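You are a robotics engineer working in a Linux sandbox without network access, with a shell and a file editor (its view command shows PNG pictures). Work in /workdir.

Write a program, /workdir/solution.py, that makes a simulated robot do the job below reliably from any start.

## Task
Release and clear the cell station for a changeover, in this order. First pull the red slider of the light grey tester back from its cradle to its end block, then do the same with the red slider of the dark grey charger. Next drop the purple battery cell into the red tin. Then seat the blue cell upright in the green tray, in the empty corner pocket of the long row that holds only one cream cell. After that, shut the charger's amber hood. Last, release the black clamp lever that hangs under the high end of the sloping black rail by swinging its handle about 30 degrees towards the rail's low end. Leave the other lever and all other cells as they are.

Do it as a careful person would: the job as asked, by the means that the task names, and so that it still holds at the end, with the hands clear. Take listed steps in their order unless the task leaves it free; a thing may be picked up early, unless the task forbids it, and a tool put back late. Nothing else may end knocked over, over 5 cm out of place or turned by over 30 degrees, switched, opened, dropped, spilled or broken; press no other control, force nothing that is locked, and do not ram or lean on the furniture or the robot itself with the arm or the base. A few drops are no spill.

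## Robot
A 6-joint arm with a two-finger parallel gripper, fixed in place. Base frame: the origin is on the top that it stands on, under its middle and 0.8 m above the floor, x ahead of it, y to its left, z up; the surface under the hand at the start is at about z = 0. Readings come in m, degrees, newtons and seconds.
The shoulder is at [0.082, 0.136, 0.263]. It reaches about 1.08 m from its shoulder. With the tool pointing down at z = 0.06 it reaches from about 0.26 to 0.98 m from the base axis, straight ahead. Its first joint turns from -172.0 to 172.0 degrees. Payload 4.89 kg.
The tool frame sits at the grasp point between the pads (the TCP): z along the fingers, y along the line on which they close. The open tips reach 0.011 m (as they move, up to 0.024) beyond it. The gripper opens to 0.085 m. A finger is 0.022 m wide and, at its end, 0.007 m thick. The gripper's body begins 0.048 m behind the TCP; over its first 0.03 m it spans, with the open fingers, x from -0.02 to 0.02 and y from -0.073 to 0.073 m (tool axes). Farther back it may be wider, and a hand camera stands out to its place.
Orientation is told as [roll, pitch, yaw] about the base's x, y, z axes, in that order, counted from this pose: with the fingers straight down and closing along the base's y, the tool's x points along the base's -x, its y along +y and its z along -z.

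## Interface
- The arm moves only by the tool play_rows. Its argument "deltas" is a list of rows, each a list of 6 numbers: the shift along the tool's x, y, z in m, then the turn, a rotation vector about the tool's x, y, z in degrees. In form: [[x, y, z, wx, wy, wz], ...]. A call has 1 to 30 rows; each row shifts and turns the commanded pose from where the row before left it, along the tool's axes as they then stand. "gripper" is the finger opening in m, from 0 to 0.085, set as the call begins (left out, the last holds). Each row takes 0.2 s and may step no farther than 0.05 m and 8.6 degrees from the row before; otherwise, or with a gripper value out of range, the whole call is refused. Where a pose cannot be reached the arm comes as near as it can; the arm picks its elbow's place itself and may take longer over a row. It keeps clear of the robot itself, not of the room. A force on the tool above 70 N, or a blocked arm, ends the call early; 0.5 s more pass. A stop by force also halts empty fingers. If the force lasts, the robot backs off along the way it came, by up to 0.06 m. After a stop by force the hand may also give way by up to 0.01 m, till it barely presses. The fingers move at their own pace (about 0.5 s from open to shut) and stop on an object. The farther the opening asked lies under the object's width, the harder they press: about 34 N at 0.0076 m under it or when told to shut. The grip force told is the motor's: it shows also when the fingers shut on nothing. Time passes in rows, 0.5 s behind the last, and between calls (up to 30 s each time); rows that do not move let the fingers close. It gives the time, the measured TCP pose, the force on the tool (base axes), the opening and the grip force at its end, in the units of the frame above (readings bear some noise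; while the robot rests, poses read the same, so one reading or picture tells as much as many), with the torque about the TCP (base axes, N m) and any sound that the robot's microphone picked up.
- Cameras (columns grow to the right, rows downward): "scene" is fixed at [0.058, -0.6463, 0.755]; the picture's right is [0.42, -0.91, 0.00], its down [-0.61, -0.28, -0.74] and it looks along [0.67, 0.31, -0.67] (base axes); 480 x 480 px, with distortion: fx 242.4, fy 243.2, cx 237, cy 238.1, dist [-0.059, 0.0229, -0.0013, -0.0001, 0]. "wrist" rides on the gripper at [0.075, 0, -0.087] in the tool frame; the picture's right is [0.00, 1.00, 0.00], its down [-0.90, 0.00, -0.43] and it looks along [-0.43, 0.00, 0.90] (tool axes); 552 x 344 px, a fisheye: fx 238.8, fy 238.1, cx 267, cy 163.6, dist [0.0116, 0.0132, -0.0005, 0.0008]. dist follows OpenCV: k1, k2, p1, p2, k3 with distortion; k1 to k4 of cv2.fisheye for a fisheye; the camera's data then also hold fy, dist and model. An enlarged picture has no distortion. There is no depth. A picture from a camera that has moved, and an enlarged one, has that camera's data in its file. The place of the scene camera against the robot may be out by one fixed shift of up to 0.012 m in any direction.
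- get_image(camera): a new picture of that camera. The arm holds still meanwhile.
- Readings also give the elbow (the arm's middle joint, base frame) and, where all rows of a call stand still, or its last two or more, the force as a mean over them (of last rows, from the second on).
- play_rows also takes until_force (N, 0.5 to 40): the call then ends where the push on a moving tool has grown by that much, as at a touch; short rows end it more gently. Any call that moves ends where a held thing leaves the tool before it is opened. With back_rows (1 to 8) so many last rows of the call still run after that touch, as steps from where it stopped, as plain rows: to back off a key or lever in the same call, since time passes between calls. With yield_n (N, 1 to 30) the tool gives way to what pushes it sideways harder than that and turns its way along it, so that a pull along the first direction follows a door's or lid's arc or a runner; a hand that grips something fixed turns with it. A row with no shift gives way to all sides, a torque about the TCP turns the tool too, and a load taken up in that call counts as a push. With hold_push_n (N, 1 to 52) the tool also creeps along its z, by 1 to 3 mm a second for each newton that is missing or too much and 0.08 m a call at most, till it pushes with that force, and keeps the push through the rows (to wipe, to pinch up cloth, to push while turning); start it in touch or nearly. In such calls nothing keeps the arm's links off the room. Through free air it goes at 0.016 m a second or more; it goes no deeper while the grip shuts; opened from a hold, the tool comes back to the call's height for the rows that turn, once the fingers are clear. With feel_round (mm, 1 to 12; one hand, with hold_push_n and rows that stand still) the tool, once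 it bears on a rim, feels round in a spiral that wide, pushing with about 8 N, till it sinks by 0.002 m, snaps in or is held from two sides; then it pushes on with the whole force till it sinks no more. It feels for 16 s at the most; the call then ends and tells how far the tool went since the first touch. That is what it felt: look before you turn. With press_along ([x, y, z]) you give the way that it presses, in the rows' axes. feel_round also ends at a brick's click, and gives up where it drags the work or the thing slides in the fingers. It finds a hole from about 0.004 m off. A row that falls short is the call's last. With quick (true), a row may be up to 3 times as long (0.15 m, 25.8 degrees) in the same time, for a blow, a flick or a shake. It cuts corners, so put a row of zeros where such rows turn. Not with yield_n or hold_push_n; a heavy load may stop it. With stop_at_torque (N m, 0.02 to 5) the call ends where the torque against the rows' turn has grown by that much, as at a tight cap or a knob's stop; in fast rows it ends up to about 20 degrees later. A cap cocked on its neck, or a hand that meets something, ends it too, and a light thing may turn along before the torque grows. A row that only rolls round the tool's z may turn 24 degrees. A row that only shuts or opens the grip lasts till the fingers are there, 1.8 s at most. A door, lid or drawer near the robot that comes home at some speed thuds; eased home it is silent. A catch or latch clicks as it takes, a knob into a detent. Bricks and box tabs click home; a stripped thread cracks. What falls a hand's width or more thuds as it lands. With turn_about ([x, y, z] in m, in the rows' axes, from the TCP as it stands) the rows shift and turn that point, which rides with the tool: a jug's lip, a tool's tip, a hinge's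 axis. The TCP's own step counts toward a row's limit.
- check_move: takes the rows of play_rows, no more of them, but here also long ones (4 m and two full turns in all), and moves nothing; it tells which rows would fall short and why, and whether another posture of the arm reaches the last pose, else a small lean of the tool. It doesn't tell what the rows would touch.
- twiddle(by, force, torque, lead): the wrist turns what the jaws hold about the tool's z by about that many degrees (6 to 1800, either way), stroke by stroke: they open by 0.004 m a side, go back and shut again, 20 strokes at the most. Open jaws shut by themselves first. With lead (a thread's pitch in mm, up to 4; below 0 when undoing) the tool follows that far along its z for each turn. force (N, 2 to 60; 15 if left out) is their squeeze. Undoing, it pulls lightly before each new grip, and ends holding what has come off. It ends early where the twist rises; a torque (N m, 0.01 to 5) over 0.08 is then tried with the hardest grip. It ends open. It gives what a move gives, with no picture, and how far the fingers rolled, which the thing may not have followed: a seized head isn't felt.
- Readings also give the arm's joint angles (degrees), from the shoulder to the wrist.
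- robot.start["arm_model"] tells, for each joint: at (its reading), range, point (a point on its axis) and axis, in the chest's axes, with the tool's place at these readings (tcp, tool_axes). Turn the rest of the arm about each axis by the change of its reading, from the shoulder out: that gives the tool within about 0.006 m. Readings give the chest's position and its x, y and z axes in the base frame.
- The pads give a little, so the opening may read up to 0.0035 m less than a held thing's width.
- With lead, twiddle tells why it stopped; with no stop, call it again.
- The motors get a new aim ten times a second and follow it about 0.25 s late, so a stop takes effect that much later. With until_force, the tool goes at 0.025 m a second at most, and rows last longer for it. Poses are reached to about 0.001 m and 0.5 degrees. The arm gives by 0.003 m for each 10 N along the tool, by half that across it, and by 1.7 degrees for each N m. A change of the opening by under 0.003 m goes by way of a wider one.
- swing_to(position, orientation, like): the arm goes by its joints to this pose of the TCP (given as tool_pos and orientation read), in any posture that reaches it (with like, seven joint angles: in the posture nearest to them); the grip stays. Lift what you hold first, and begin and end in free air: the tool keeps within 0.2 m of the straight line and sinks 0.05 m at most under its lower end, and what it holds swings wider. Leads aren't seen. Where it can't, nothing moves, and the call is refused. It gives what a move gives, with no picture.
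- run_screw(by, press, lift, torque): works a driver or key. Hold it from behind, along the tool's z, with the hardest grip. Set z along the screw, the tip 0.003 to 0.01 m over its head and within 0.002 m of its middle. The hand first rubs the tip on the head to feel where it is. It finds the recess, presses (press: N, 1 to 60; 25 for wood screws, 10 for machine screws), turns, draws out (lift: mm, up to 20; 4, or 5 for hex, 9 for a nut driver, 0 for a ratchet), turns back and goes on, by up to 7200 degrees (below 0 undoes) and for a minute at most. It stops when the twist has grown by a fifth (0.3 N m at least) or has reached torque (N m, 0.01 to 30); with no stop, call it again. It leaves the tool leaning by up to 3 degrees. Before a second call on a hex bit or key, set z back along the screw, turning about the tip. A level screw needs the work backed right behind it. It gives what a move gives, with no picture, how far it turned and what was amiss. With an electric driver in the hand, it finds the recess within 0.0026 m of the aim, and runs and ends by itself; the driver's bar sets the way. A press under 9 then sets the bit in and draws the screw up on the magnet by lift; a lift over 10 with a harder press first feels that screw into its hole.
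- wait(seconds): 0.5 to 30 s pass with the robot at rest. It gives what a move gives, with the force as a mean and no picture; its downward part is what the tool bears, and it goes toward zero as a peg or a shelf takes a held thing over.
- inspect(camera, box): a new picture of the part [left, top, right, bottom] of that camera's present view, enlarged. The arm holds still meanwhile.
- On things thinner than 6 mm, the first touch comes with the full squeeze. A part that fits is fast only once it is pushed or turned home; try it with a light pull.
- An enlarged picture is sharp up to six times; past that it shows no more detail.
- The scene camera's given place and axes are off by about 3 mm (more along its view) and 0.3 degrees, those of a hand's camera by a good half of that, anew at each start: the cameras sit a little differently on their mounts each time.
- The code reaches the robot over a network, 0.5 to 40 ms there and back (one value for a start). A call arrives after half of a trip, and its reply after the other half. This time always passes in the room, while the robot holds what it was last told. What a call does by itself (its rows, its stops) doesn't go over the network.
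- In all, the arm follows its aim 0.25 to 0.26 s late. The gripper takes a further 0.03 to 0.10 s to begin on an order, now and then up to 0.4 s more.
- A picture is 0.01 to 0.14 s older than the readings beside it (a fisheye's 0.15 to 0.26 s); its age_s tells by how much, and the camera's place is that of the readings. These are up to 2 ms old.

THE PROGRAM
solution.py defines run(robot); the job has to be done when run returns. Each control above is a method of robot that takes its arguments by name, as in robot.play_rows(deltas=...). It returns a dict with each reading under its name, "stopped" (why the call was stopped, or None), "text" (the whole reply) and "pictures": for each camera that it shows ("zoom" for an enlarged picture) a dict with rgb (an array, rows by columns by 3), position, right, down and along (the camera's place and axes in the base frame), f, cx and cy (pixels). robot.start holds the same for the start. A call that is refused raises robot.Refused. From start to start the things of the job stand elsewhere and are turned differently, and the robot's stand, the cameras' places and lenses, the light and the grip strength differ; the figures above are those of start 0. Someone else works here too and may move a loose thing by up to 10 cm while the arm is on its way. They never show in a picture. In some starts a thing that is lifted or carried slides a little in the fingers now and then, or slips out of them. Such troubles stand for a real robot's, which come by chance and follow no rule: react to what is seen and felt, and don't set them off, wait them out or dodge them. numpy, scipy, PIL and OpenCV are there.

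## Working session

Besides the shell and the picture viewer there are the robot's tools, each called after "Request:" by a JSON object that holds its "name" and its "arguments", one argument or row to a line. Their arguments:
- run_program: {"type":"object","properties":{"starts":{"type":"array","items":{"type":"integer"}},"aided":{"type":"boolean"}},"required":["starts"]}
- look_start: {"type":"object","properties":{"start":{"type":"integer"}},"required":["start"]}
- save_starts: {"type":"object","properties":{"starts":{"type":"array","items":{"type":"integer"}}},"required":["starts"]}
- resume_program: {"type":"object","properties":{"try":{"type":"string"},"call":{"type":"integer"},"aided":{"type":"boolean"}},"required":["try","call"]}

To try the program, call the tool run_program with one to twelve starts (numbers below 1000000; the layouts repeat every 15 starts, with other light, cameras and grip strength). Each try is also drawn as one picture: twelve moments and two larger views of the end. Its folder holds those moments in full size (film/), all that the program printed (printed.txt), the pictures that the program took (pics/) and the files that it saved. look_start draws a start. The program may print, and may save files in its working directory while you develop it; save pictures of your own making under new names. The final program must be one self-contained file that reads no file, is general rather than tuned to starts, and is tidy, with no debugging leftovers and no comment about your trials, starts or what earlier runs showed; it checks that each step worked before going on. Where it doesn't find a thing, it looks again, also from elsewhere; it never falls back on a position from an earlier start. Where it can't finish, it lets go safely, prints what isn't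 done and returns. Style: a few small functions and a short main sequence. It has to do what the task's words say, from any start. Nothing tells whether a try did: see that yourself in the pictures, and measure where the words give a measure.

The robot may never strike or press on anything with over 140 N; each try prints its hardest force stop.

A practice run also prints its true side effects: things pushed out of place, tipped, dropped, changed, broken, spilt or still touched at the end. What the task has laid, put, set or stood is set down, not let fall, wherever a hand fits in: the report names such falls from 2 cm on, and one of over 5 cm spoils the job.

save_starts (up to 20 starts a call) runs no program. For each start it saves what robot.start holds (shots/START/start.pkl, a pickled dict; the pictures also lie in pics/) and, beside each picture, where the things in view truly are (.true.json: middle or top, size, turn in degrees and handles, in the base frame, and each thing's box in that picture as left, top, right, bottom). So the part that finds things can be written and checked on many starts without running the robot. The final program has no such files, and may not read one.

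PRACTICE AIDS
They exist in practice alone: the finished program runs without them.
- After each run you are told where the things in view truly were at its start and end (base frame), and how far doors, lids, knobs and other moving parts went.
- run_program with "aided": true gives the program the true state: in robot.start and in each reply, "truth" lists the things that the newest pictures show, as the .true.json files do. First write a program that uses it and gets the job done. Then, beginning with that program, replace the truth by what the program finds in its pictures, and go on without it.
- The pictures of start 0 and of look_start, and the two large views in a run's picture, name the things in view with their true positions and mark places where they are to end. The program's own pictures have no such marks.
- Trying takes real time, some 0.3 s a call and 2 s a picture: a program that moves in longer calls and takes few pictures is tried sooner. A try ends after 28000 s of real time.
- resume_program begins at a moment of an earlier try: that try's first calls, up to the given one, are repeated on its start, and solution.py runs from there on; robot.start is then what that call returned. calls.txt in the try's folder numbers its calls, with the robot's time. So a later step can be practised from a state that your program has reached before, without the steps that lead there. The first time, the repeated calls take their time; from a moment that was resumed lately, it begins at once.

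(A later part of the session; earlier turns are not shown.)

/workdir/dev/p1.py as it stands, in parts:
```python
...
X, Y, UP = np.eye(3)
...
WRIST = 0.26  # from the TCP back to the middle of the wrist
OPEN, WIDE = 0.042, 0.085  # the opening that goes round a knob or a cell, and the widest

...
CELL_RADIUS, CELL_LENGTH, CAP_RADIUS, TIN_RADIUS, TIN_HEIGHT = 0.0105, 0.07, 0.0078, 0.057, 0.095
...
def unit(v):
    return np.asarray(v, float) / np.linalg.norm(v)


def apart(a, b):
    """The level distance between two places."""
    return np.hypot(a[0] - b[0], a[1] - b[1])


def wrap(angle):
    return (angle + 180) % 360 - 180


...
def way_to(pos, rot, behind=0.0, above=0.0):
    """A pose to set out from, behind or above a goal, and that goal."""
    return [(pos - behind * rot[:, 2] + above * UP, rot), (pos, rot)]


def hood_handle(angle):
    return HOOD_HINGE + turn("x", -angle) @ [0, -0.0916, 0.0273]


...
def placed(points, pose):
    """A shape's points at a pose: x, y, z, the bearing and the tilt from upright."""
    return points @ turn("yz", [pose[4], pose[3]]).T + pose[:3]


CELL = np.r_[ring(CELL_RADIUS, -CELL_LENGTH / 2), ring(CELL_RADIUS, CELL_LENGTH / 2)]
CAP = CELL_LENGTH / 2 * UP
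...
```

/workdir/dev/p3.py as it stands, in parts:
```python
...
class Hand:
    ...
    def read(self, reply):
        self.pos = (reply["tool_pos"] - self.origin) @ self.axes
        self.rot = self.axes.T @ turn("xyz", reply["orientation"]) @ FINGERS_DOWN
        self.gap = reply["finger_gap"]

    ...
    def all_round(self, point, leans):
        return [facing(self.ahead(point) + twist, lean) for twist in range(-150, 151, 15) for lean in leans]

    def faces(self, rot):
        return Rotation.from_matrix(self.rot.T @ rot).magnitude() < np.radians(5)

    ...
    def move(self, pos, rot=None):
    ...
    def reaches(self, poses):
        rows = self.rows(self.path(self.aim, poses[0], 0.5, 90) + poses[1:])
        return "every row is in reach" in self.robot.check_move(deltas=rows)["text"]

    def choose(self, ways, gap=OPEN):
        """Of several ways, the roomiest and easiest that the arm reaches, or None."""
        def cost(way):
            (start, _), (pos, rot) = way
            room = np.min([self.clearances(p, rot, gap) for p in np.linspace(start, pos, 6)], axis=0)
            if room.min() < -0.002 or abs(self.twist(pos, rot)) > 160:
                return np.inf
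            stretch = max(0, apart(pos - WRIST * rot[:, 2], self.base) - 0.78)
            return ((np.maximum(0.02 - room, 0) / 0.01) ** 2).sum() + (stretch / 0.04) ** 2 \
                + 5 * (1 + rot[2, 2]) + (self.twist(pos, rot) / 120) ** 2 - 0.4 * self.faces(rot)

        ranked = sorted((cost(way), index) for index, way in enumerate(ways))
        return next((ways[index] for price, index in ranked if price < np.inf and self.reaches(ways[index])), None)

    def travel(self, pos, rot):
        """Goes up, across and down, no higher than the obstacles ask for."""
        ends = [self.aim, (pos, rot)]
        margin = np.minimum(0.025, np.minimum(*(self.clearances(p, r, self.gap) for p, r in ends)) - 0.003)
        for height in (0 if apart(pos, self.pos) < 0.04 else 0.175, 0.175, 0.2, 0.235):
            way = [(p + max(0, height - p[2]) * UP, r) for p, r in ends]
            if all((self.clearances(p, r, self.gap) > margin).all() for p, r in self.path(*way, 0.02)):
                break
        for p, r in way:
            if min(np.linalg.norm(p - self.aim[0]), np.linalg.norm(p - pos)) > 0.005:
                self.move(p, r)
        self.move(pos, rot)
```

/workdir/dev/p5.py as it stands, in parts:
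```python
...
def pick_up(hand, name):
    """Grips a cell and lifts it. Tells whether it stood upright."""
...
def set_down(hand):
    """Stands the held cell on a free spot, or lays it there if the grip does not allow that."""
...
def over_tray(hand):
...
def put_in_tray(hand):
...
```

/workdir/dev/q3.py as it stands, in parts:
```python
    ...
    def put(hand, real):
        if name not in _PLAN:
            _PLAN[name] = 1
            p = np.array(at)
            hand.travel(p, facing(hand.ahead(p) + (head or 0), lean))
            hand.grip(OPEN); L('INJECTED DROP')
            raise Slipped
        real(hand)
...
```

```bash
cd /workdir/dev; cat p5.py dbg.py q3.py sm.sh mk.sh dm.py ov.py
```

```text
# ---- The steps

def pull_slider(hand, name):
    hand.grip(OPEN)
    now = start = sight_slider(hand, name)
    for _ in range(3):
        knob = np.r_[now[:2], KNOB_HEIGHT]
        ways = [way_to(knob - 0.017 * rot[:, 2], rot, 0.04) for rot in hand.all_round(knob, (0, 10, -10))]
        outside, (pos, _) = needed(hand.choose(ways), "there is no way to the slider")
        hand.travel(*outside)
        hand.feel(pos)
        hand.grip(0.01)
        at_end = hand.gap > 0.012 and hand.feel(hand.aim[0] + 0.022 * X, 10, 0.002)
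        hand.grip(OPEN)
        hand.back_off(0.04)
        now = sight_slider(hand, name)
        if at_end and now[0] - start[0] > 0.75 * SLIDER_TRAVEL:
            return
    raise Unfinished("the slider does not come to its end block")


def way_to_cell(hand, name, cell):
    """A standing cell is taken from above; a fallen one aslant near its cap, or else across or by its ends."""
    hand.obstacles.pop(name, None)
    if cell[4] < 45:
        return hand.choose([way_to(cell[:3] + 0.029 * UP, rot, 0.07) for rot in hand.all_round(cell, (0, 20, 35, -20))])
    aslant = [way_to(placed(CAP / 2, cell) + 0.016 * UP, facing(cell[3] + 180 * (lean > 0), lean), 0.07)
              for lean in (-45, -30, 30, 45)]
    across, by_ends = ([way_to(cell[:3] + 0.015 * UP + shift * facing(cell[3] + side)[:, 0], facing(cell[3] + side), 0.09)
                        for side in sides for shift in (-0.005, 0.005)] for sides in ((0, 180), (90, 270)))
    return hand.choose(aslant) or hand.choose(across) or hand.choose(by_ends, WIDE)


def pick_up(hand, name):
    """Grips a cell and lifts it. Tells whether it stood upright."""
    for _ in range(3):
        hand.grip(OPEN)
        cell, (outside, (pos, rot)), _ = close_in(hand, name, lambda cell: way_to_cell(hand, name, cell), 0.09)
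        axis = (placed(UP, cell) - cell[:3]) @ rot
        if abs(axis[1]) > 0.5:
            hand.grip(WIDE)
        hand.move(*outside)
        if not hand.feel(pos, 4):
            hand.grip(0)
            if hand.gap > 1.5 * CELL_RADIUS:
                middle = (cell[:3] - hand.pos) @ hand.rot * [1, 0, 1]
                hand.held = np.r_[middle, (90, 90) if abs(axis[1]) > 0.5 else (0, bearing(axis[[2, 0]]))]
                del hand.seen[name]
                hand.move(hand.aim[0] + 0.03 * UP)
                return cell[4] < 45
            hand.grip(OPEN)
        hand.move(*outside)
    raise Unfinished(f"the {name} cannot be gripped")


def set_down(hand):
    """Stands the held cell on a free spot, or lays it there if the grip does not allow that."""
    lean = wrap(180 - hand.held[4])
    lean, height = (lean, CELL_LENGTH / 2) if abs(lean) < 70 else (0, CELL_RADIUS)
    ways = [way_to(spot + height * UP - rot @ hand.held[:3], rot, above=0.06)
            for spot in FREE_SPOTS for rot in hand.all_round(spot, [lean])]
    outside, (pos, rot) = needed(hand.choose(ways), "there is no free spot for the cell")
    hand.travel(*outside)
    hand.feel(pos - 0.005 * UP, 3, 0.003)
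    hand.grip(min(hand.gap + 0.025, WIDE))
    hand.back_off(0.07)


def over_tin(hand):
    def plan(tin):
        hand.obstacles.pop("tin", None)
        load = np.zeros(3) if hand.held is None else hand.held[:3]
        way = hand.choose([way_to(tin[:3] - rot @ load * [0.5, 0.5, 0] + 0.085 * UP, rot, above=0.105)
                           for rot in hand.all_round(tin, (0, 15))])
        hand.avoid("tin", placed(TIN, tin))
        return way

    return close_in(hand, "tin", plan, 0.11)


def put_in_tin(hand):
    for _ in range(3):
        _, (outside, (pos, _)), _ = over_tin(hand)
        hand.move(*outside)
        hand.feel(pos - 0.025 * UP, 4)
        if hand.pos[2] < TIN_HEIGHT + 0.01:
            hand.grip(0.034)
        hand.move(*outside)
        if hand.held is None:
            return
    raise Unfinished("the cell does not go into the tin")


def is_in_tin(hand):
    tin, _, view = over_tin(hand)
    return any(apart(place, tin) < TIN_RADIUS for _, place in patches(view, "purple", 0.03, 0.015, 0.095))


def over_tray(hand):
    def plan(tray):
        turns = [facing(tray[3] + side, lean) for side in (0, 180) for lean in (0, 12, 24)]
        return hand.choose([way_to(tray[:3] + TRAY_TOP * UP - rot @ [0.045, 0, 0.16], rot) for rot in turns])

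    tray, _, view = close_in(hand, "tray", plan, 0.13)
    return tray, see_empty(view, tray), view


def put_in_tray(hand):
    def foot():
        return placed(-CELL_LENGTH / 2 * UP, hand.held)

    def is_seated():
        return (hand.pos + hand.rot @ foot())[2] < TRAY_TOP / 2

    for _ in range(4):
        tray, empty, _ = over_tray(hand)
        pockets = placed(POCKETS, tray)
        corners = [pockets[row, end] for row in (0, 1) for end in (0, 3) if empty[row].sum() == 3 and empty[row, end]]
        if len(corners) != 1:
            continue
        hand.avoid("tray", np.vstack([pocket + CELL + 0.012 * UP for pocket in pockets[~empty]]))
        floor = np.r_[corners[0][:2], POCKET_FLOOR]
        ways = [way_to(floor - rot @ foot(), rot, above=0.085) for rot in hand.all_round(floor, [wrap(180 - hand.held[4])])]
        outside, (pos, rot) = needed(hand.choose(ways), "there is no way to the pocket")
        hand.travel(*outside)
        hand.feel(pos + 0.04 * UP, 4)
        again = see_tray(hand.look(tray[:3] + TRAY_TOP * UP, 0.14))
        view = hand.look(hand.pos + hand.rot @ hand.held[:3], 0.06)
        hand.held = see_held(in_frame(view, hand.pos, hand.rot), hand.held)
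        if again is not None and apart(again, tray) < 0.008 and apart(*placed(np.array([CAP, -CAP]), hand.held) @ hand.rot.T) < 0.004:
            rim = see_rim(view, tray, corners[0])
            hand.move(rim + 0.01 * UP - hand.rot @ foot())
            hand.feel(hand.aim[0] - 0.042 * UP, 4, 0.003)
            if not is_seated():
                hand.follow([hand.aim] * 5, hold_push_n=8, feel_round=5, press_along=(-UP @ hand.rot).tolist())
            if is_seated():
                hand.grip(OPEN)
                hand.back_off(0.06)
                return
        hand.move(*outside)
    raise Unfinished("the cell does not go into its pocket")


def is_in_tray(hand):
    tray, empty, view = over_tray(hand)
    showing = np.r_[ring(CELL_RADIUS), ring(CELL_RADIUS, POCKET_FLOOR + CELL_LENGTH - TRAY_TOP)]
    cell = best_fit((fit(view, outline, showing, [*place[:2], TRAY_TOP, 0, 0], [0.1, 0.1, 2e-4, 0.01, 0.01])
                     for outline, place in patches(view, "blue", 0.05, 0.015, 0.08)), 1.8)
    pockets = placed(POCKETS, tray)
    return cell is not None and any(apart(cell, pockets[row, end]) < 0.008 and empty[row, 1:3].all()
                                    for row in (0, 1) for end in (0, 3))


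def deliver(hand, name, put, arrived):
    """Takes a cell to where it belongs. One that has fallen is first stood up again."""
    for _ in range(8):
        try:
            if not pick_up(hand, name):
                set_down(hand)
                continue
            put(hand)
        except Slipped:
            print(f"The {name} slipped out of the fingers.")
            hand.grip(OPEN)
        if arrived(hand):
            return
    raise Unfinished(f"the {name} does not stay where it belongs")


def on_handle(angle, lean, behind=0.0):
    """The pose in which the fingers lie on both sides of the hood's handle."""
    rot = facing(0, lean, 68 - 0.75 * angle)
    return hood_handle(angle) - (0.015 + behind) * rot[:, 2], rot


def sight_hood(hand):
    for offset in (0, 0.04, -0.03):
        above = hood_handle(0) + [0.04, 0.02 + offset, 0.15]
        way = hand.choose([way_to(above, facing(0, lean)) for lean in (0, -20, -35)])
        if way is not None:
            hand.travel(*way[0])
            angle = see_hood(hand.look(hood_handle(40), 0.09))
            if angle is not None:
                return angle
    raise Unfinished("the hood's handle is not to be seen")


def shut_hood(hand):
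    angle = sight_hood(hand)
    for _ in range(3):
        lean = needed(next((lean for lean in (0, -20, -35, -45) if hand.reaches(
            [on_handle(angle, lean, 0.06), on_handle(angle / 2, lean), on_handle(-8, lean, 0.06)])), None), "there is no way to the hood")
        hand.grip(0.03)
        hand.travel(*on_handle(angle, lean, 0.06))
        hand.feel(on_handle(angle, lean)[0])
        hand.grip(0.012)
        hand.follow([on_handle(a, lean) for a in np.linspace(angle, min(angle, 8), 20)])
        hand.follow([on_handle(a, lean) for a in np.arange(min(angle, 7), -7, -0.5)], until_force=12)
        home = hand.pos[2] < on_handle(1.5, lean)[0][2]
        hand.move(hand.aim[0] + 0.001 * UP - 0.05 * hand.rot[:, 2])
        angle = sight_hood(hand)
        if home and angle < 5:
            return
    raise Unfinished("the hood does not stay shut")


def release_lever(hand):
    rot = facing(40, 60)
    beside = lever_tip(0) + [-0.026, 0.01, 0.008]
    stands = [(lever_tip(0) + [-0.07, -0.155, 0.07], facing(50, 55)), (beside - 0.13 * rot[:, 2], rot)]

    def sight(order):
        hand.grip(WIDE)
        views = []
        for pose in order:
            hand.travel(*pose)
            views.append(hand.look((LEVER_HUB + lever_tip(16)) / 2, 0.08))
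        return needed(see_lever(views), "the lever is not to be seen")

    before, shift = sight(stands)
    for _ in range(3):
        hand.travel(*stands[1])
        hand.grip(0)
        if not hand.feel(beside + shift * X - TIP * rot[:, 2], 5, 0.01):
            hand.feel(hand.aim[0] + [0.058, 0, 0.008], 14, 0.003)
            hand.move(hand.aim[0] - [0.012, 0, 0.002])
        hand.move(*stands[1])
        if sight(stands[::-1])[0] - before >= 26:
            return
    raise Unfinished("the lever does not swing far enough")


def let_go(hand):
    """Sets a held cell down and draws the hand away."""
    with suppress(Unfinished, Slipped):
        if hand.held is not None:
            return set_down(hand)
    with suppress(Unfinished):
        hand.grip(OPEN)
        if hand.pos[2] < 0.2:
            hand.back_off(0.07)


STEPS = [("find the station", find_station),
         ("pull back the tester's slider", lambda hand: pull_slider(hand, "tester")),
         ("pull back the charger's slider", lambda hand: pull_slider(hand, "charger")),
         ("drop the purple cell into the tin", lambda hand: deliver(hand, "purple cell", put_in_tin, is_in_tin)),
         ("seat the blue cell in the tray", lambda hand: deliver(hand, "blue cell", put_in_tray, is_in_tray)),
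         ("shut the hood", shut_hood),
         ("release the lever", release_lever)]


def run(robot):
    hand = Hand(robot)
    for index, (_, step) in enumerate(STEPS):
        try:
            step(hand)
        except (Unfinished, robot.Refused) as trouble:
            let_go(hand)
            print(f"Stopped: {trouble}. Not done: " + "; ".join(name for name, _ in STEPS[index:]) + ".")
            return
    print("All steps are done.")


# ---------------- development logging (not part of the final program)
import pickle, time, traceback
np.set_printoptions(suppress=True, precision=1, linewidth=220)
_LOG = open('log.txt', 'w'); _DATA = []; _T = {}; _H = []
def L(*a):
    print(*[np.round(x, 2) if isinstance(x, float) else x for x in a], file=_LOG, flush=True)
def _P(p):
    return None if p is None else np.r_[1000 * np.asarray(p)[:3], np.asarray(p)[3:]]
class _Spy:
    def __init__(self, robot):
        self.r = robot; self.start = robot.start; self.Refused = robot.Refused; self.n = 0
        for t in robot.start.get('truth') or []: _T[t['name']] = t
    def __getattr__(self, name):
        def call(**kw):
            r = getattr(self.r, name)(**kw); self.n += 1
            for t in r.get('truth') or []: _T[t['name']] = t
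            if name in ('play_rows', 'wait'):
                h = _H[0]; p = (r['tool_pos'] - h.origin) @ h.axes
                heard = [l for l in r['text'].split('\n') if 'heard' in l or 'felt' in l or 'feel' in l]
                L(f'  #{self.n} t{r["clock"]:.0f}', len(kw.get('deltas', [])), {k: v for k, v in kw.items() if k not in ('deltas','press_along')} or '', _P(p), 'e', _P(p - _G[0]), 'F', np.array(r['wrist_force']) @ h.axes, 'g', r['finger_gap'], 'j', round(r['joint angles'][0]), round(r['joint angles'][-1]), (r['stopped'] or '').replace('the force on the tool changed by as much as was asked; the commanded pose now lies on the row\'s line, as far along as the tool got', 'touch'), *heard)
            if name == 'check_move' and 'every row' not in r['text']: L('  check no', r['text'][:110].replace('\n', ' '))
            return r
        return call
def _truth(name):
    h = _H[0]
    key = {'purple cell': 'purple returned cell', 'blue cell': 'blue returned cell', 'tin': 'red reject tin', 'tray': 'green finished tray pocket one', 'tester': 'red tester probe', 'charger': 'red charger probe'}[name]
    t = _T.get(key)
    if t is None: return None
    p = (np.array(t.get('centre', t.get('top'))) - h.origin) @ h.axes
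    return p + ([0.019, 0.057, 0] if name == 'tray' else 0)
def _wrap(name, show):
    f = globals()[name]
    def g(*a, **k):
        r = f(*a, **k); show(r, *a); return r
    globals()[name] = g
_bf = best_fit; _M = [0]
def best_fit(fits, limit):
    fits = list(fits); _M[0] = float(min([f[0] for f in fits], default=-1)); return _bf(fits, limit)
def _obs(r, hand, name, view):
    t = _truth(name)
    L('obs', name, _P(r), 'misfit', _M[0], '' if t is None else f'truth {_P(t)}' if r is None else f'err {_P(r[:3] - t)}')
_wrap('observe', _obs)
_wrap('see_slider', lambda r, v, near: L('slider', _P(r), _M[0]))
_wrap('see_hood', lambda r, v: L('hood', r))
_wrap('see_lever', lambda r, v: L('lever', r))
_wrap('see_empty', lambda r, *a: L('empty', r.astype(int).tolist(), _M[0]))
_wrap('see_rim', lambda r, v, t, p: L('rim', _P(r), 'shift', _P(r - p), '' if _truth('tray') is None else _P(r - _truth('tray') + [0.019, 0.057, 0])))
_wrap('see_held', lambda r, v, h: L('held', _P(r), _M[0]))
_wrap('spot_station', lambda r, h: L('spot', _P(r[0]), bearing(r[1][:, 0])))
_C = ['']
_wrap('pick_up', lambda r, h, n: (_C.__setitem__(0, n), L('picked', _P(h.held))))
_wrap('find_station', lambda r, h: L('station', _P(h.origin), bearing(h.axes[:, 0]), 'mount', _P(h.mount_error), 'tester', _P(_truth('tester')), 'charger', _P(_truth('charger'))))
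STEPS[0] = (STEPS[0][0], find_station)
_look = Hand.look
def _look2(self, point, radius, camera='wrist'):
    v = _look(self, point, radius, camera)
    who = traceback.extract_stack()[-2].name
    _DATA.append(dict(tag=f'{len(_DATA)} {who}', view={**v, 'rgb': np.uint8(np.clip(v['rgb'] * 255, 0, 255))}, pos=self.pos, rot=self.rot, held=self.held, T=dict(_T), origin=self.origin, axes=self.axes))
    L(f' look {len(_DATA) - 1} {who} {camera}')
    if self.held is not None:
        k = _C[0].split()[0] + ' returned cell'
        L('inhand', _P(self.held), 'truth', _P((_truth(_C[0]) - self.pos) @ self.rot) if k in _T else None, _T.get(k, {}).get('tilt'))
    return v
Hand.look = _look2
_init = Hand.__init__
def _init2(self, robot):
    _H[:] = [self]; _init(self, robot)
Hand.__init__ = _init2
_choose = Hand.choose
def _choose2(self, *a):
    w = _choose(self, *a); r = w and w[1]
    L(' choose', *([None] if r is None else (_P(r[0]), 'head', round(bearing(r[1][:, 1]) - 90), 'lean', round(float(np.degrees(np.arcsin((r[1][:, 2] @ np.cross(r[1][:, 1], UP)))))), 'room', round(1000 * min(self.clearances(p, r[1], OPEN).min() for p in np.linspace(w[0][0], r[0], 9))))))
    return w
Hand.choose = _choose2
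_follow = Hand.follow; _G = [np.zeros(3)]
def _follow2(self, poses, **k):
    _G[0] = poses[-1][0]; return _follow(self, poses, **k)
Hand.follow = _follow2
_run = run
def run(robot):
    t = time.process_time()
    try:
        _run(_Spy(robot))
    finally:
        L('cpu', time.process_time() - t)
        pickle.dump(_DATA, open('data.pkl', 'wb'))


_PLAN = {}
def _inject(name, at, lean, head=None):
    """Wraps the put step so that the first carry ends in a drop."""
    def put(hand, real):
        if name not in _PLAN:
            _PLAN[name] = 1
            p = np.array(at)
            hand.travel(p, facing(hand.ahead(p) + (head or 0), lean))
            hand.grip(OPEN); L('INJECTED DROP')
            raise Slipped
        real(hand)
    return put
def _case(robot):
    rng = np.random.default_rng(int(abs(robot.start['tool_pos'][0]) * 1e4) + SEED)
    def spot(): return [rng.uniform(-0.2, 0.1), rng.uniform(-0.14, 0.0), 0.16]
    a = _inject('p', spot(), rng.uniform(-8, 8), rng.uniform(-60, 60)); b = _inject('b', spot(), rng.uniform(-8, 8), rng.uniform(-60, 60))
    STEPS[1:] = [('purple', lambda h: deliver(h, 'purple cell', lambda h: a(h, put_in_tin), is_in_tin)),
                 ('blue', lambda h: deliver(h, 'blue cell', lambda h: b(h, put_in_tray), is_in_tray))]
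SEED = 0
_run2 = run
def run(robot):
    _case(robot); _run2(robot)
#!/bin/bash
cd /workdir/runs; for d in $1_start*; do echo "== $d $(tail -1 $d/printed.txt | cut -c1-80)"; grep -E "${2:-^inhand|^held|^rim|feel_round|^lever|^hood}" $d/log.txt | sed 's/np.float64//; s/array//' | cut -c1-${3:-110}; done
#!/bin/bash
cd /workdir/dev; cat p1.py p2.py p3.py p4.py p5.py "$@" > ../solution.py; python3 -m pyflakes ../solution.py 2>/dev/null; python3 -c "import ast;ast.parse(open('../solution.py').read())"; wc -l ../solution.py
import pickle,sys,cv2,numpy as np,glob
def sheet(items,out,cols,size):
    rows=(len(items)+cols-1)//cols
    W=np.zeros((rows*size,cols*size,3),np.uint8)
    for k,(tag,im) in enumerate(items):
        s=size/max(im.shape[:2]); im=cv2.resize(im,None,fx=s,fy=s,interpolation=cv2.INTER_AREA)[:size,:size].copy()
        cv2.putText(im,tag,(3,14),0,0.45,(255,255,0),1,cv2.LINE_AA)
        W[k//cols*size:k//cols*size+im.shape[0],k%cols*size:k%cols*size+im.shape[1]]=im
    cv2.imwrite(out,W[...,::-1])
if __name__=='__main__':
    items=[]
    for f in sys.argv[4:]:
        for d in pickle.load(open(f,'rb')):
            if sys.argv[3]=='all' or any(d['tag'].startswith(t) for t in sys.argv[3].split(',')): items.append((f.split('/')[-2][4:]+' '+d['tag'],d['view']['rgb']))
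    sheet(items,'/tmp/a.png',int(sys.argv[1]),int(sys.argv[2]))
import pickle,sys
exec(open('p1.py').read()+open('p2.py').read())
from dm import sheet
def load(run):
    D=pickle.load(open(f'../runs/{run}/data.pkl','rb'))
    for d in D: d['raw']=d['view']['rgb']; d['view']['rgb']=np.float32(d['raw']/255)
    return D
def overlay(d,colours,gamma=0.7):
    im=np.uint8(255*(d['raw']/255.)**gamma).copy()
    for c in colours:
        for o,_ in patches(d['view'],c,0.04,0.005,0.4): cv2.polylines(im,[o],True,(255,255,0),1)
    return im
def dots(im,v,P,col=(0,255,255)):
    for p in np.reshape(P,(-1,3)): cv2.circle(im,tuple(np.clip(project(v,p),-9999,9999).astype(int).tolist()),2,col,-1)
```

```bash
cd /workdir/runs; ls -d 022*; grep -nE "INJECTED|obs (purple|blue)|choose|picked|check no|heard|touch" 022_start4/log.txt | cut -c1-190 | sed -n 1,150p
```

```text
022_start4
022_start6
022_start7
022_start8
4:obs purple cell [-211.7 -143.6   35.     0.     0. ] misfit 0.14 err [ 5.9 -3.   0. ]
7:obs blue cell [-160.3 -169.2   35.     0.    -0. ] misfit 0.29 err [ 6.4 -3.5 -0. ]
14: choose [ 32.6  24.9 168.8] head 37 lean -20 room 84
19: choose [-22.1 -34.6 168.8] head -123 lean -20 room 84
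25: choose [-276.9  -42.5  168.8] head -70 lean -20 room 58
33: choose [-211.7 -143.6   64. ] head -53 lean 0 room 25
38:obs blue cell [-158.2 -167.7   34.9    0.    -0. ] misfit 0.73 err [-0.1  0.1 -0.1]
39:obs purple cell [-208.3 -142.8   35.    -0.    -0. ] misfit 0.22 err [ 0.9  0.1 -0. ]
40: choose [-208.3 -142.8   64. ] head -52 lean 0 room 24
45:picked [ -0.   0.  30.   0. 180.]
49:  #35 t44 1 {'gripper': 0.042} [-167.7  -79.3  159.8] e [ 0.2 -0.3 -0.2] F [ 0.2 -0.1 -0.4] g 0.04 j -61 4  heard: thud
50:INJECTED DROP
52: choose [-248.9  222.7   85. ] head -44 lean 0 room 65
58: choose [-248.   216.1   85.2] head -45 lean 0 room 61
61:obs purple cell None misfit -1.0 truth [-168.3  -79.9   35. ]
62: choose [-275.4  141.5  270. ] head -47 lean 0 room 105
65:obs purple cell [-151.8 -103.3   10.5  300.9   90. ] misfit 0.8 err [ 16.5 -23.4 -24.5]
66: choose None
67: choose [-154.4  -99.    25.5] head -59 lean 0 room 5
71:obs blue cell [-147.5 -191.    10.5  288.9   90. ] misfit 1.74 err [ 10.6 -23.1 -24.5]
72:obs purple cell [-167.5  -79.1   34.9    0.    -0. ] misfit 0.42 err [ 0.8  0.8 -0.1]
73: choose [-167.5  -79.1   63.9] head -61 lean 0 room 25
76:obs blue cell [-157.9 -165.7   34.9    0.    -0. ] misfit 0.95 err [ 0.2  2.2 -0.1]
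77:obs purple cell [-167.9  -78.4   35.     0.    -0. ] misfit 0.28 err [ 0.4  1.4 -0. ]
78: choose [-167.9  -78.4   64. ] head -61 lean 0 room 25
83:picked [ -0.5  -0.   28.7   0.  180. ]
84: choose [-248.1  216.3   85.2] head -60 lean 0 room 21
91: choose [-248.6  217.8   85.2] head -60 lean 0 room 21
93:  #67 t85 29 {'until_force': 4} [-249.3  218.4   67.7] e [-0.7  0.6  7.5] F [-1.5  1.4  8.4] g 0.02 j -45 15 stopped in row 28: touch
97: choose [-248.4  217.5   85.2] head -60 lean 0 room 65
101: choose [-248.3  216.4   85.2] head -60 lean 0 room 65
103: choose [-157.9 -165.7   63.9] head -64 lean 0 room 44
108:obs blue cell [-158.5 -166.9   34.9   -0.    -0. ] misfit 0.44 err [-0.3  1.  -0.1]
109: choose [-158.5 -166.9   63.9] head -64 lean 0 room 44
114:picked [  0.6  -0.   30.8   0.  180. ]
119:INJECTED DROP
121: choose [144.6   7.8 191.9] head 0 lean 12 room 99
126: choose [143.3   7.6 191.9] head 0 lean 12 room 99
130:obs blue cell None misfit -1.0 truth [ -15.1 -151.6   11. ]
131: choose [148.3  58.4 270. ] head -31 lean 0 room 144
134:obs blue cell [  -7.5 -132.9   35.    -0.    -0. ] misfit 0.58 err [ 7.6 18.8 24. ]
135: choose [  -7.5 -132.9   64. ] head -36 lean 0 room 44
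139:obs blue cell [ -14.1 -151.3   10.5  245.6   90. ] misfit 0.68 err [ 1.   0.3 -0.5]
140: choose [ -21.3 -167.2   26.5] head -114 lean -30 room 8
145:obs blue cell [ -14.4 -150.6   10.5  245.    90. ] misfit 0.67 err [ 0.8  1.  -0.5]
146: choose [ -21.8 -166.5   26.5] head -115 lean -30 room 8
151:picked [   6.2   -0.    23.1    0.  -120. ]
152: choose [-223.5 -172.8   41.2] head -99 lean -60 room 12
161:obs blue cell [-214.9 -160.    10.5  261.1   90. ] misfit 0.49 err [ 5.2 -3.  -0.5]
162: choose [-217.6 -177.3   26.5] head -99 lean -30 room 8
165:obs blue cell [-219.4 -156.6   10.5  261.2   90. ] misfit 0.67 err [ 0.7  0.3 -0.5]
166: choose [-222.1 -173.9   26.5] head -99 lean -30 room 8
171:picked [   8.2   -0.    23.4    0.  -120. ]
172: choose [-223.7 -174.1   39.6] head -99 lean -60 room 12
179:obs blue cell [-215.2 -159.1   10.5  261.3   90. ] misfit 0.48 err [ 4.9 -3.1 -0.5]
180: choose [-217.9 -176.4   26.5] head -99 lean -30 room 8
183:obs blue cell [-219.6 -155.6   10.5  261.3   90. ] misfit 0.67 err [ 0.5  0.4 -0.5]
184: choose [-222.2 -172.9   26.5] head -99 lean -30 room 8
189:picked [   6.7    0.    24.6    0.  -120. ]
190: choose [-223.8 -174.4   41.5] head -99 lean -60 room 12
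197:obs blue cell [-212.1 -156.9   10.5  261.    90. ] misfit 0.46 err [ 5.  -2.9 -0.5]
198: choose [-214.9 -174.1   26.5] head -99 lean -30 room 8
201:obs blue cell [-216.9 -152.7   10.5  261.2   90. ] misfit 0.67 err [ 0.2  1.3 -0.5]
202: choose [-219.6 -170.    26.5] head -99 lean -30 room 8
207:picked [   7.9    0.    23.4    0.  -120. ]
208: choose [-223.7 -173.9   39.9] head -99 lean -60 room 12
215:obs blue cell [-212.8 -154.2   10.5  260.8   90. ] misfit 0.52 err [ 5.3 -3.2 -0.5]
216: choose [-215.6 -171.4   26.5] head -99 lean -30 room 8
219:obs blue cell [-217.6 -150.    10.5  261.    90. ] misfit 0.83 err [ 0.6  1.  -0.5]
220: choose [-220.3 -167.3   26.5] head -99 lean -30 room 8
225:picked [   8.3    0.    23.9    0.  -120. ]
226: choose [-223.8 -174.6   39.7] head -99 lean -60 room 12
233:obs blue cell [-215.8 -159.5   10.5  261.1   90. ] misfit 0.48 err [ 5.4 -2.5 -0.5]
234: choose [-218.5 -176.8   26.5] head -99 lean -30 room 8
237:obs blue cell [-220.8 -155.6   10.5  261.1   90. ] misfit 0.64 err [ 0.3  1.4 -0.5]
238: choose [-223.5 -172.9   26.5] head -99 lean -30 room 8
243:picked [   5.8    0.    22.8    0.  -120. ]
244: choose [-223.4 -172.4   41.4] head -99 lean -60 room 12
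251:obs blue cell [-212.1 -150.8   10.5  260.8   90. ] misfit 0.52 err [ 5.  -2.8 -0.5]
252: choose [-214.9 -168.1   26.5] head -99 lean -30 room 8
255:obs blue cell [-217.2 -147.7   10.5  260.9   90. ] misfit 0.72 err [-0.1  0.2 -0.5]
256: choose [-220.  -165.    26.5] head -99 lean -30 room 8
261:picked [   6.6    0.    22.8    0.  -120. ]
262: choose [-223.5 -172.8   40.7] head -99 lean -60 room 12
```

```bash
cd /workdir/runs; sed -n 143,182p 022_start4/log.txt | cut -c1-200; ls 022_start4 022_start4/film | head -40
```

```text
  #108 t133 6  [ -35.7 -198.1   86.4] e [ 0.1  1.1 -0.7] F [0.  0.  0.2] g 0.04 j -64 46 
 look 20 close_in wrist
obs blue cell [ -14.4 -150.6   10.5  245.    90. ] misfit 0.67 err [ 0.8  1.  -0.5]
 choose [ -21.8 -166.5   26.5] head -115 lean -30 room 8
  #111 t135 4  [ -36.5 -198.6   86.5] e [ 0.1 -0.4 -0.6] F [-0.   0.4  0.3] g 0.04 j -64 47 
  #112 t139 17 {'until_force': 4} [ -20.4 -166.4   27.3] e [1.3 0.1 0.8] F [-0.1  0.4 -1. ] g 0.04 j -62 49 
  #113 t140 1 {'gripper': 0} [ -20.4 -166.5   27.3] e [ 1.  -0.1  0.6] F [0.  0.  0.5] g 0.02 j -62 49 
  #114 t141 4  [ -22.6 -166.1   58. ] e [-1.4  0.4  1.2] F [-0.7 -0.5 -0.7] g 0.02 j -62 49 
picked [   6.2   -0.    23.1    0.  -120. ]
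 choose [-223.5 -172.8   41.2] head -99 lean -60 room 12
  #116 t143 6  [ -23.1 -167.4  175.9] e [-1.6 -1.   0.9] F [-0.1  0.4 -1.4] g 0.02 j -62 49 
  #117 t145 9  [-222.8 -170.9  175.9] e [0.7 1.9 0.9] F [ 0.3 -0.3  0.3] g 0.02 j -78 11 
  #118 t147 5  [-222.7 -173.6  101.3] e [ 0.8 -0.8  0.1] F [-0.7 -0.  -0.7] g 0.02 j -78 11 
  #119 t152 25 {'until_force': 3} [-222.9 -174.    35.8] e [ 0.6 -1.2 -0.4] F [-0.3  0.3 -0.1] g 0.02 j -78 11 
  #120 t153 1 {'gripper': 0.0463} [-222.9 -174.    35.8] e [ 0.5 -0.9 -0.3] F [-0.2  1.1  0.1] g 0.05 j -78 11 
  #121 t155 5  [-233.2 -233.6   70.9] e [-0.9 -0.4 -0.2] F [0.7 0.1 0.3] g 0.05 j -79 10 
  #122 t155 1 {'gripper': 0.042} [-233.3 -233.5   70.9] e [-0.8 -0.2 -0.2] F [-0.2 -0.4 -0.4] g 0.04 j -79 10 
 look 21 search scene
obs blue cell [-214.9 -160.    10.5  261.1   90. ] misfit 0.49 err [ 5.2 -3.  -0.5]
 choose [-217.6 -177.3   26.5] head -99 lean -30 room 8
  #125 t158 8  [-222.1 -212.5   87.4] e [ 0.9 -0.6  0.3] F [0.5 0.2 0.3] g 0.04 j -76 20 
 look 22 close_in wrist
obs blue cell [-219.4 -156.6   10.5  261.2   90. ] misfit 0.67 err [ 0.7  0.3 -0.5]
 choose [-222.1 -173.9   26.5] head -99 lean -30 room 8
  #128 t160 4  [-226.6 -209.8   86.9] e [ 0.8 -1.3 -0.2] F [-0.1 -0.1  0.1] g 0.04 j -76 20 
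  #129 t164 18 {'until_force': 4} [-221.9 -175.1   26.2] e [ 0.2 -1.1 -0.3] F [-0.5 -0.2 -0.7] g 0.04 j -75 21 
  #130 t165 1 {'gripper': 0} [-221.9 -175.3   26.6] e [ 0.1 -1.1  0.2] F [ 0.  -1.5  0.7] g 0.02 j -75 21 
  #131 t167 4  [-222.7 -175.3   56.3] e [-0.7 -0.8 -0.2] F [-0.5  0.6 -0.4] g 0.02 j -75 21 
picked [   8.2   -0.    23.4    0.  -120. ]
 choose [-223.7 -174.1   39.6] head -99 lean -60 room 12
  #133 t169 8  [-223.4 -174.6  100.8] e [ 0.3 -0.5  1.2] F [-0.5 -0.4 -0.7] g 0.02 j -78 11 
  #134 t174 25 {'until_force': 3} [-223.1 -175.8   34. ] e [ 0.6 -1.7 -0.6] F [-1.2 -0.2  0.1] g 0.02 j -78 11 
  #135 t175 1 {'gripper': 0.046200000000000005} [-223.1 -175.8   34. ] e [ 0.5 -1.3 -0.4] F [-0.8  0.3 -0.3] g 0.05 j -78 11 
  #136 t177 5  [-232.7 -234.    67.3] e [-0.1  0.9 -1.8] F [ 0.6  0.2 -0.8] g 0.05 j -79 10 
  #137 t178 1 {'gripper': 0.042} [-232.7 -233.9   67.2] e [-0.1  0.7 -1.5] F [-0.5  0.4  0.4] g 0.04 j -79 10 
 look 23 search scene
obs blue cell [-215.2 -159.1   10.5  261.3   90. ] misfit 0.48 err [ 4.9 -3.1 -0.5]
 choose [-217.9 -176.4   26.5] head -99 lean -30 room 8
  #140 t181 8  [-222.  -211.7   86.9] e [ 1.2 -0.7 -0.2] F [-0.3  0.7 -0.2] g 0.04 j -76 20 
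 look 24 close_in wrist
022_start4:
calls.txt
data.pkl
film
film.png
log.txt
pics
printed.txt
solution.py

022_start4/film:
00_0s.png
01_22s.png
02_42s.png
03_63s.png
04_85s.png
05_104s.png
06_131s.png
07_155s.png
08_187s.png
09_222s.png
10_261s.png
11_294s.png
```

```bash
cd /workdir/runs; for s in 6 8; do echo == $s; grep -nE "INJECTED|obs (purple|blue)|choose|picked|check no|heard|touch" 022_start$s/log.txt | cut -c1-150 | sed -n '/INJECTED/,$p' | head -32; done; echo == 7; sed -n '/INJECTED/,$p' 022_start7/log.txt | cut -c1-170 | tail -32
```

```text
== 6
55:INJECTED DROP
57: choose [-174.3  287.1   85.1] head -25 lean 0 room 65
62: choose [-175.8  290.3   85.2] head -25 lean 0 room 65
65:obs purple cell None misfit -1.0 truth [-122.5  -58.9   11. ]
66: choose [-79.8 201.6 270. ] head -29 lean 0 room 160
69:obs purple cell [-121.1  -60.9   10.5  321.5   90. ] misfit 0.56 err [ 1.4 -2.1 -0.5]
70: choose [-107.4  -71.8   26.5] head -38 lean -30 room 1
74:obs blue cell None misfit -1.0 truth [-212.2 -102.2   11. ]
75:obs purple cell [-123.   -59.1   10.5  143.8   90. ] misfit 0.38 err [-0.5 -0.3 -0.5]
76: choose None
77: choose None
78: choose [-120.1  -55.1   25.5] head -126 lean 0 room -2
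83:obs blue cell None misfit 7.59 truth [-212.2 -102.2   11. ]
84:obs purple cell [-123.3  -58.8   10.5  143.7   90. ] misfit 0.4 err [-0.7  0.1 -0.5]
85: choose None
86: choose None
87: choose [-120.3  -54.8   25.5] head -126 lean 0 room -2
93:picked [-4.9  0.  16.2 90.  90. ]
94: choose [-103.  -146.1   26.7] head -53 lean 0 room 0
98:  #71 t94 25 {'until_force': 3} [-102.9 -145.7   26.8] e [0.1 0.4 5.1] F [0.3 0.  0.5] g 0.07 j -98 0 stopped in row 23: touch
104:obs purple cell [-104.8 -143.4   10.5  217.4   90. ] misfit 0.68 err [-3.7  5.9 -0.5]
105: choose [-118.7 -154.    26.5] head -143 lean -45 room 9
110:obs blue cell None misfit -1.0 truth [-212.2 -102.2   11. ]
111:obs purple cell [-101.2 -149.2   10.5  217.2   90. ] misfit 0.39 err [-0.1  0.1 -0.5]
112: choose [-115.2 -159.8   26.5] head -143 lean -45 room 9
117:picked [   1.5    0.    24.5    0.  -135. ]
118: choose [-114.6 -161.2   51.3] head -143 lean -45 room 24
125:obs purple cell [ -96.  -138.9   10.5  217.6   90. ] misfit 0.64 err [-3.3  6.1 -0.5]
126: choose [-109.8 -149.6   26.5] head -142 lean -45 room 9
129:obs blue cell None misfit -1.0 truth [-212.2 -102.2   11. ]
130:obs purple cell [ -92.8 -145.3   10.5  217.3   90. ] misfit 0.4 err [-0.2 -0.3 -0.5]
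131: choose [-106.7 -155.9   26.5] head -143 lean -45 room 9
== 8
50:INJECTED DROP
52: choose [-165.2  208.3   85. ] head -35 lean 0 room 65
57: choose [-150.8  227.6   85.1] head -32 lean 0 room 65
61: choose [-150.5  227.6   85.2] head -32 lean 0 room 65
64:obs purple cell None misfit -1.0 truth [ -94.4 -144.3   11. ]
65: choose [-81.1 199.4 270. ] head -30 lean 0 room 155
68:obs purple cell [ -93.5 -146.3   10.5  316.8   90. ] misfit 0.85 err [ 0.9 -1.9 -0.5]
69:  check no would fall short: row 4, 5 (row 4: joint 3 at its end (1 is at the shoulder); short by 0.029 m and 2.0 degrees
70:  check no would fall short: row 3, 4, 5 (row 3: joint 3 at its end (1 is at the shoulder); short by 0.052 m and 5.0 degr
71: choose None
72: choose [ -89.9 -149.7   25.5] head -43 lean 0 room 5
76:obs blue cell None misfit -1.0 truth [-157.4  -65.4   35. ]
77:obs purple cell [ -94.5 -144.5   10.5  317.9   90. ] misfit 0.71 err [-0.1 -0.2 -0.5]
78:  check no would fall short: row 4 (row 4: joint 3 at its end (1 is at the shoulder); short by 0.008 m and 4.0 degrees; a
79:  check no would fall short: row 3, 4, 5 (row 3: joint 3 at its end (1 is at the shoulder); short by 0.021 m and 14.0 deg
80: choose None
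81: choose [ -90.8 -147.9   25.5] head -42 lean 0 room 5
86:picked [  6.3  -0.   15.4   0.  -90. ]
87: choose [ -95.1 -154.    25.9] head -39 lean 0 room 0
89:  #65 t78 25 {'until_force': 3} [ -96.2 -154.4   26. ] e [-1.1 -0.4  5.1] F [0.2 0.1 0.2] g 0.02 j -54 -15 stopped in row 24: touch
95:obs purple cell None misfit 3.6 truth [-101.4 -150.3   11. ]
96: choose [ -90.  -182.9  270. ] head -41 lean 0 room 213
99:obs purple cell [-102.1 -151.2   10.5  321.    90. ] misfit 0.55 err [-0.7 -0.8 -0.5]
100:  check no would fall short: row 3, 4 (row 3: joint 3 at its end (1 is at the shoulder); short by 0.007 m and 1.0 degrees
101:  check no would fall short: row 2, 3, 4, 5 (row 2: joint 3 at its end (1 is at the shoulder); short by 0.009 m and 2.0 d
102: choose None
103: choose [ -98.2 -154.3   25.5] head -39 lean 0 room 5
106:obs blue cell None misfit -1.0 truth [-157.4  -65.4   35. ]
107:obs purple cell [-100.9 -150.7   10.5  320.7   90. ] misfit 0.74 err [ 0.5 -0.4 -0.5]
108:  check no would fall short: row 4 (row 4: joint 3 at its end (1 is at the shoulder); short by 0.008 m and 4.0 degrees; a
109:  check no would fall short: row 3, 4, 5 (row 3: joint 3 at its end (1 is at the shoulder); short by 0.021 m and 12.0 deg
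110: choose None
== 7
obs tin None misfit -1.0 truth [-256.6  361.9   48. ]
 look 26 search scene
obs tin [-247.6  364.9   -0.     0.     0. ] misfit 1.07 err [  9.    3.1 -48. ]
 choose [-247.6  364.9   85. ] head -85 lean 0 room 65
  #70 t73 10  [-246.4  365.4  189.5] e [ 1.3  0.5 -0.5] F [ 0.4 -0.2  0.5] g 0.04 j 35 75 
 look 27 close_in wrist
obs tin [-256.1  364.3    0.     0.    -0. ] misfit 0.25 err [  0.5   2.4 -48. ]
 choose [-256.1  364.3   85. ] head -85 lean 0 room 65
  #73 t74 1 {'gripper': 0.042} [-246.7  365.   189.8] e [ 0.6 -0.  -0.1] F [-0.1  0.6  0.8] g 0.04 j 35 75 
 look 28 search scene
obs purple cell None misfit -1.0 truth [  74.4 -145.1   11. ]
 choose [-142.6  160.3  270. ] head -85 lean 0 room 139
  #76 t77 10  [-143.3  160.2  270.6] e [-0.7 -0.2  0.6] F [ 0.1 -0.6  0. ] g 0.04 j 11 51 
 look 29 search wrist
obs purple cell None misfit -1.0 truth [  74.4 -145.1   11. ]
 choose [-318.4  120.8  270. ] head -82 lean 0 room 104
  #79 t79 8  [-318.1  120.3  268.5] e [ 0.3 -0.5 -1.5] F [ 0.7  0.  -0.1] g 0.04 j -15 22 
 look 30 search wrist
obs purple cell None misfit 2.31 truth [  74.4 -145.1   11. ]
 choose [151.   63.2 270. ] head -27 lean 0 room 145
  #82 t84 15  [150.8  62.2 270. ] e [-0.3 -1.   0. ] F [-0.5 -0.4  0.3] g 0.04 j 17 0 
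 look 31 search wrist
obs purple cell [  77.8 -147.9   10.5  283.    90. ] misfit 0.86 err [ 3.5 -2.8 -0.5]
 choose [  81.8 -165.    26.5] head -77 lean -30 room 8
  #85 t87 13  [  92.1 -181.6  179.1] e [ 2.5 17.5  4.1] F [ 0.6 -0.3  0. ] g 0.04 j -4 23 
  #86 t88 4  [  91.4 -182.8  178. ] e [ 1.7 16.3  3. ] F [0.1 0.4 0.5] g 0.04 j -4 23 
  #87 t89 4  [  90.2 -185.   177.4] e [ 0.5 14.1  2.4] F [-0.   0.7 -1.3] g 0.04 j -4 23 
  #88 t90 1 {'gripper': 0.042} [  90.2 -185.   177.3] e [ 0.   0.  -0.1] F [-0.7 -0.4 -1.1] g 0.04 j -4 23 
  #89 t91 5  [  88.5 -187.1  183.5] e [-10.1  30.  -55.5] F [ 0.  -0.1  0.1] g 0.04 j -4 23 
  #90 t92 5  [  88.8 -188.2  186.8] e [ -9.8  28.9 -52.2] F [-0.4 -0.2  0. ] g 0.04 j -4 23 
  #91 t92 5  [  87.9 -189.7  191. ] e [-10.7  27.3 -48. ] F [0.4 0.8 0.4] g 0.04 j -4 23 
cpu 8.93
```

```bash
cd /workdir/dev; python3 - <<'E'
import re
def sub(f,a,b):
    s=open(f).read(); assert s.count(a)==1,(f,a,s.count(a)); open(f,'w').write(s.replace(a,b))
sub('p1.py','''def hood_handle(angle):''','''def raised(pos, rot, height=CRUISE):
    return pos + max(0, height - pos[2]) * UP, rot


def hood_handle(angle):''')
sub('p1.py','''OPEN, WIDE =''','''CRUISE = 0.175  # the least height at which the hand crosses the bench
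OPEN, WIDE =''')
sub('p1.py','''CELL = np.r_''','''def axis_of(cell):
    """The way from a cell's foot to its cap."""
    return placed(UP, cell) - cell[:3]


CELL = np.r_''')
sub('p3.py','''        ranked = sorted((cost(way), index) for index, way in enumerate(ways))
        return next((ways[index] for price, index in ranked if price < np.inf and self.reaches(ways[index])), None)
''','''        ranked = sorted(zip(map(cost, ways), ways), key=lambda pair: pair[0])
        return next((way for price, way in ranked if price < np.inf and self.reaches([raised(*way[0]), *way])), None)
''')
sub('p3.py','''        for height in (0 if apart(pos, self.pos) < 0.04 else 0.175, 0.175, 0.2, 0.235):
            way = [(p + max(0, height - p[2]) * UP, r) for p, r in ends]
''','''        for height in (0 if apart(pos, self.pos) < 0.04 else CRUISE, CRUISE, 0.2, 0.235):
            way = [raised(*end, height) for end in ends]
''')
sub('p5.py','''        axis = (placed(UP, cell) - cell[:3]) @ rot
''','''        axis = axis_of(cell) @ rot
''')
sub('p5.py','''    """Grips a cell and lifts it. Tells whether it stood upright."""
''','')
sub('p5.py','''                hand.move(hand.aim[0] + 0.03 * UP)
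                return cell[4] < 45
''','''                return hand.move(hand.aim[0] + 0.03 * UP)
''')
sub('p5.py','''    """Stands the held cell on a free spot, or lays it there if the grip does not allow that."""
    lean = wrap(180 - hand.held[4])
    lean, height = (lean, CELL_LENGTH / 2) if abs(lean) < 70 else (0, CELL_RADIUS)
    ways = [way_to(spot + height * UP - rot @ hand.held[:3], rot, above=0.06)
            for spot in FREE_SPOTS for rot in hand.all_round(spot, [lean])]
''','''    """Stands the held cell on a free spot or, if the grip does not allow that, lays it there with its cap to the robot."""
    lean, height = (hand.upright_lean(), CELL_LENGTH / 2) if abs(hand.upright_lean()) < 70 else (0, CELL_RADIUS)
    ways = [way_to(spot + height * UP - rot @ hand.held[:3], rot, above=0.06)
            for spot in FREE_SPOTS for rot in hand.all_round(spot, [lean])
            if (rot @ axis_of(hand.held)) @ (unit(hand.base - spot) + UP) > 0.5]
''')
sub('p3.py','''    def faces(self, rot):''','''    def upright_lean(self):
        """The lean at which the held cell hangs upright."""
        return wrap(self.held[4] - 180)

    def faces(self, rot):''')
sub('p5.py','''[wrap(180 - hand.held[4])])]''','''[hand.upright_lean()])]''')
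sub('p5.py','''    for _ in range(4):
        tray, empty, _ = over_tray(hand)
''','''    for _ in range(4):
        if abs(hand.upright_lean()) > 40:
            return set_down(hand)
        tray, empty, _ = over_tray(hand)
''')
sub('p5.py','''    """Takes a cell to where it belongs. One that has fallen is first stood up again."""
    for _ in range(8):
        try:
            if not pick_up(hand, name):
                set_down(hand)
                continue
            put(hand)
''','''    """Takes a cell to where it belongs, and fetches it anew if it does not arrive."""
    for _ in range(8):
        try:
            pick_up(hand, name)
            put(hand)
''')
sub('p5.py','''def put_in_tray(hand):
''','''def put_in_tray(hand):
    """Seats the held cell. One that is held aslant or across is set down instead, to be gripped anew."""
''')
E
./mk.sh dbg.py q3.py
```

```text
955 ../solution.py
```

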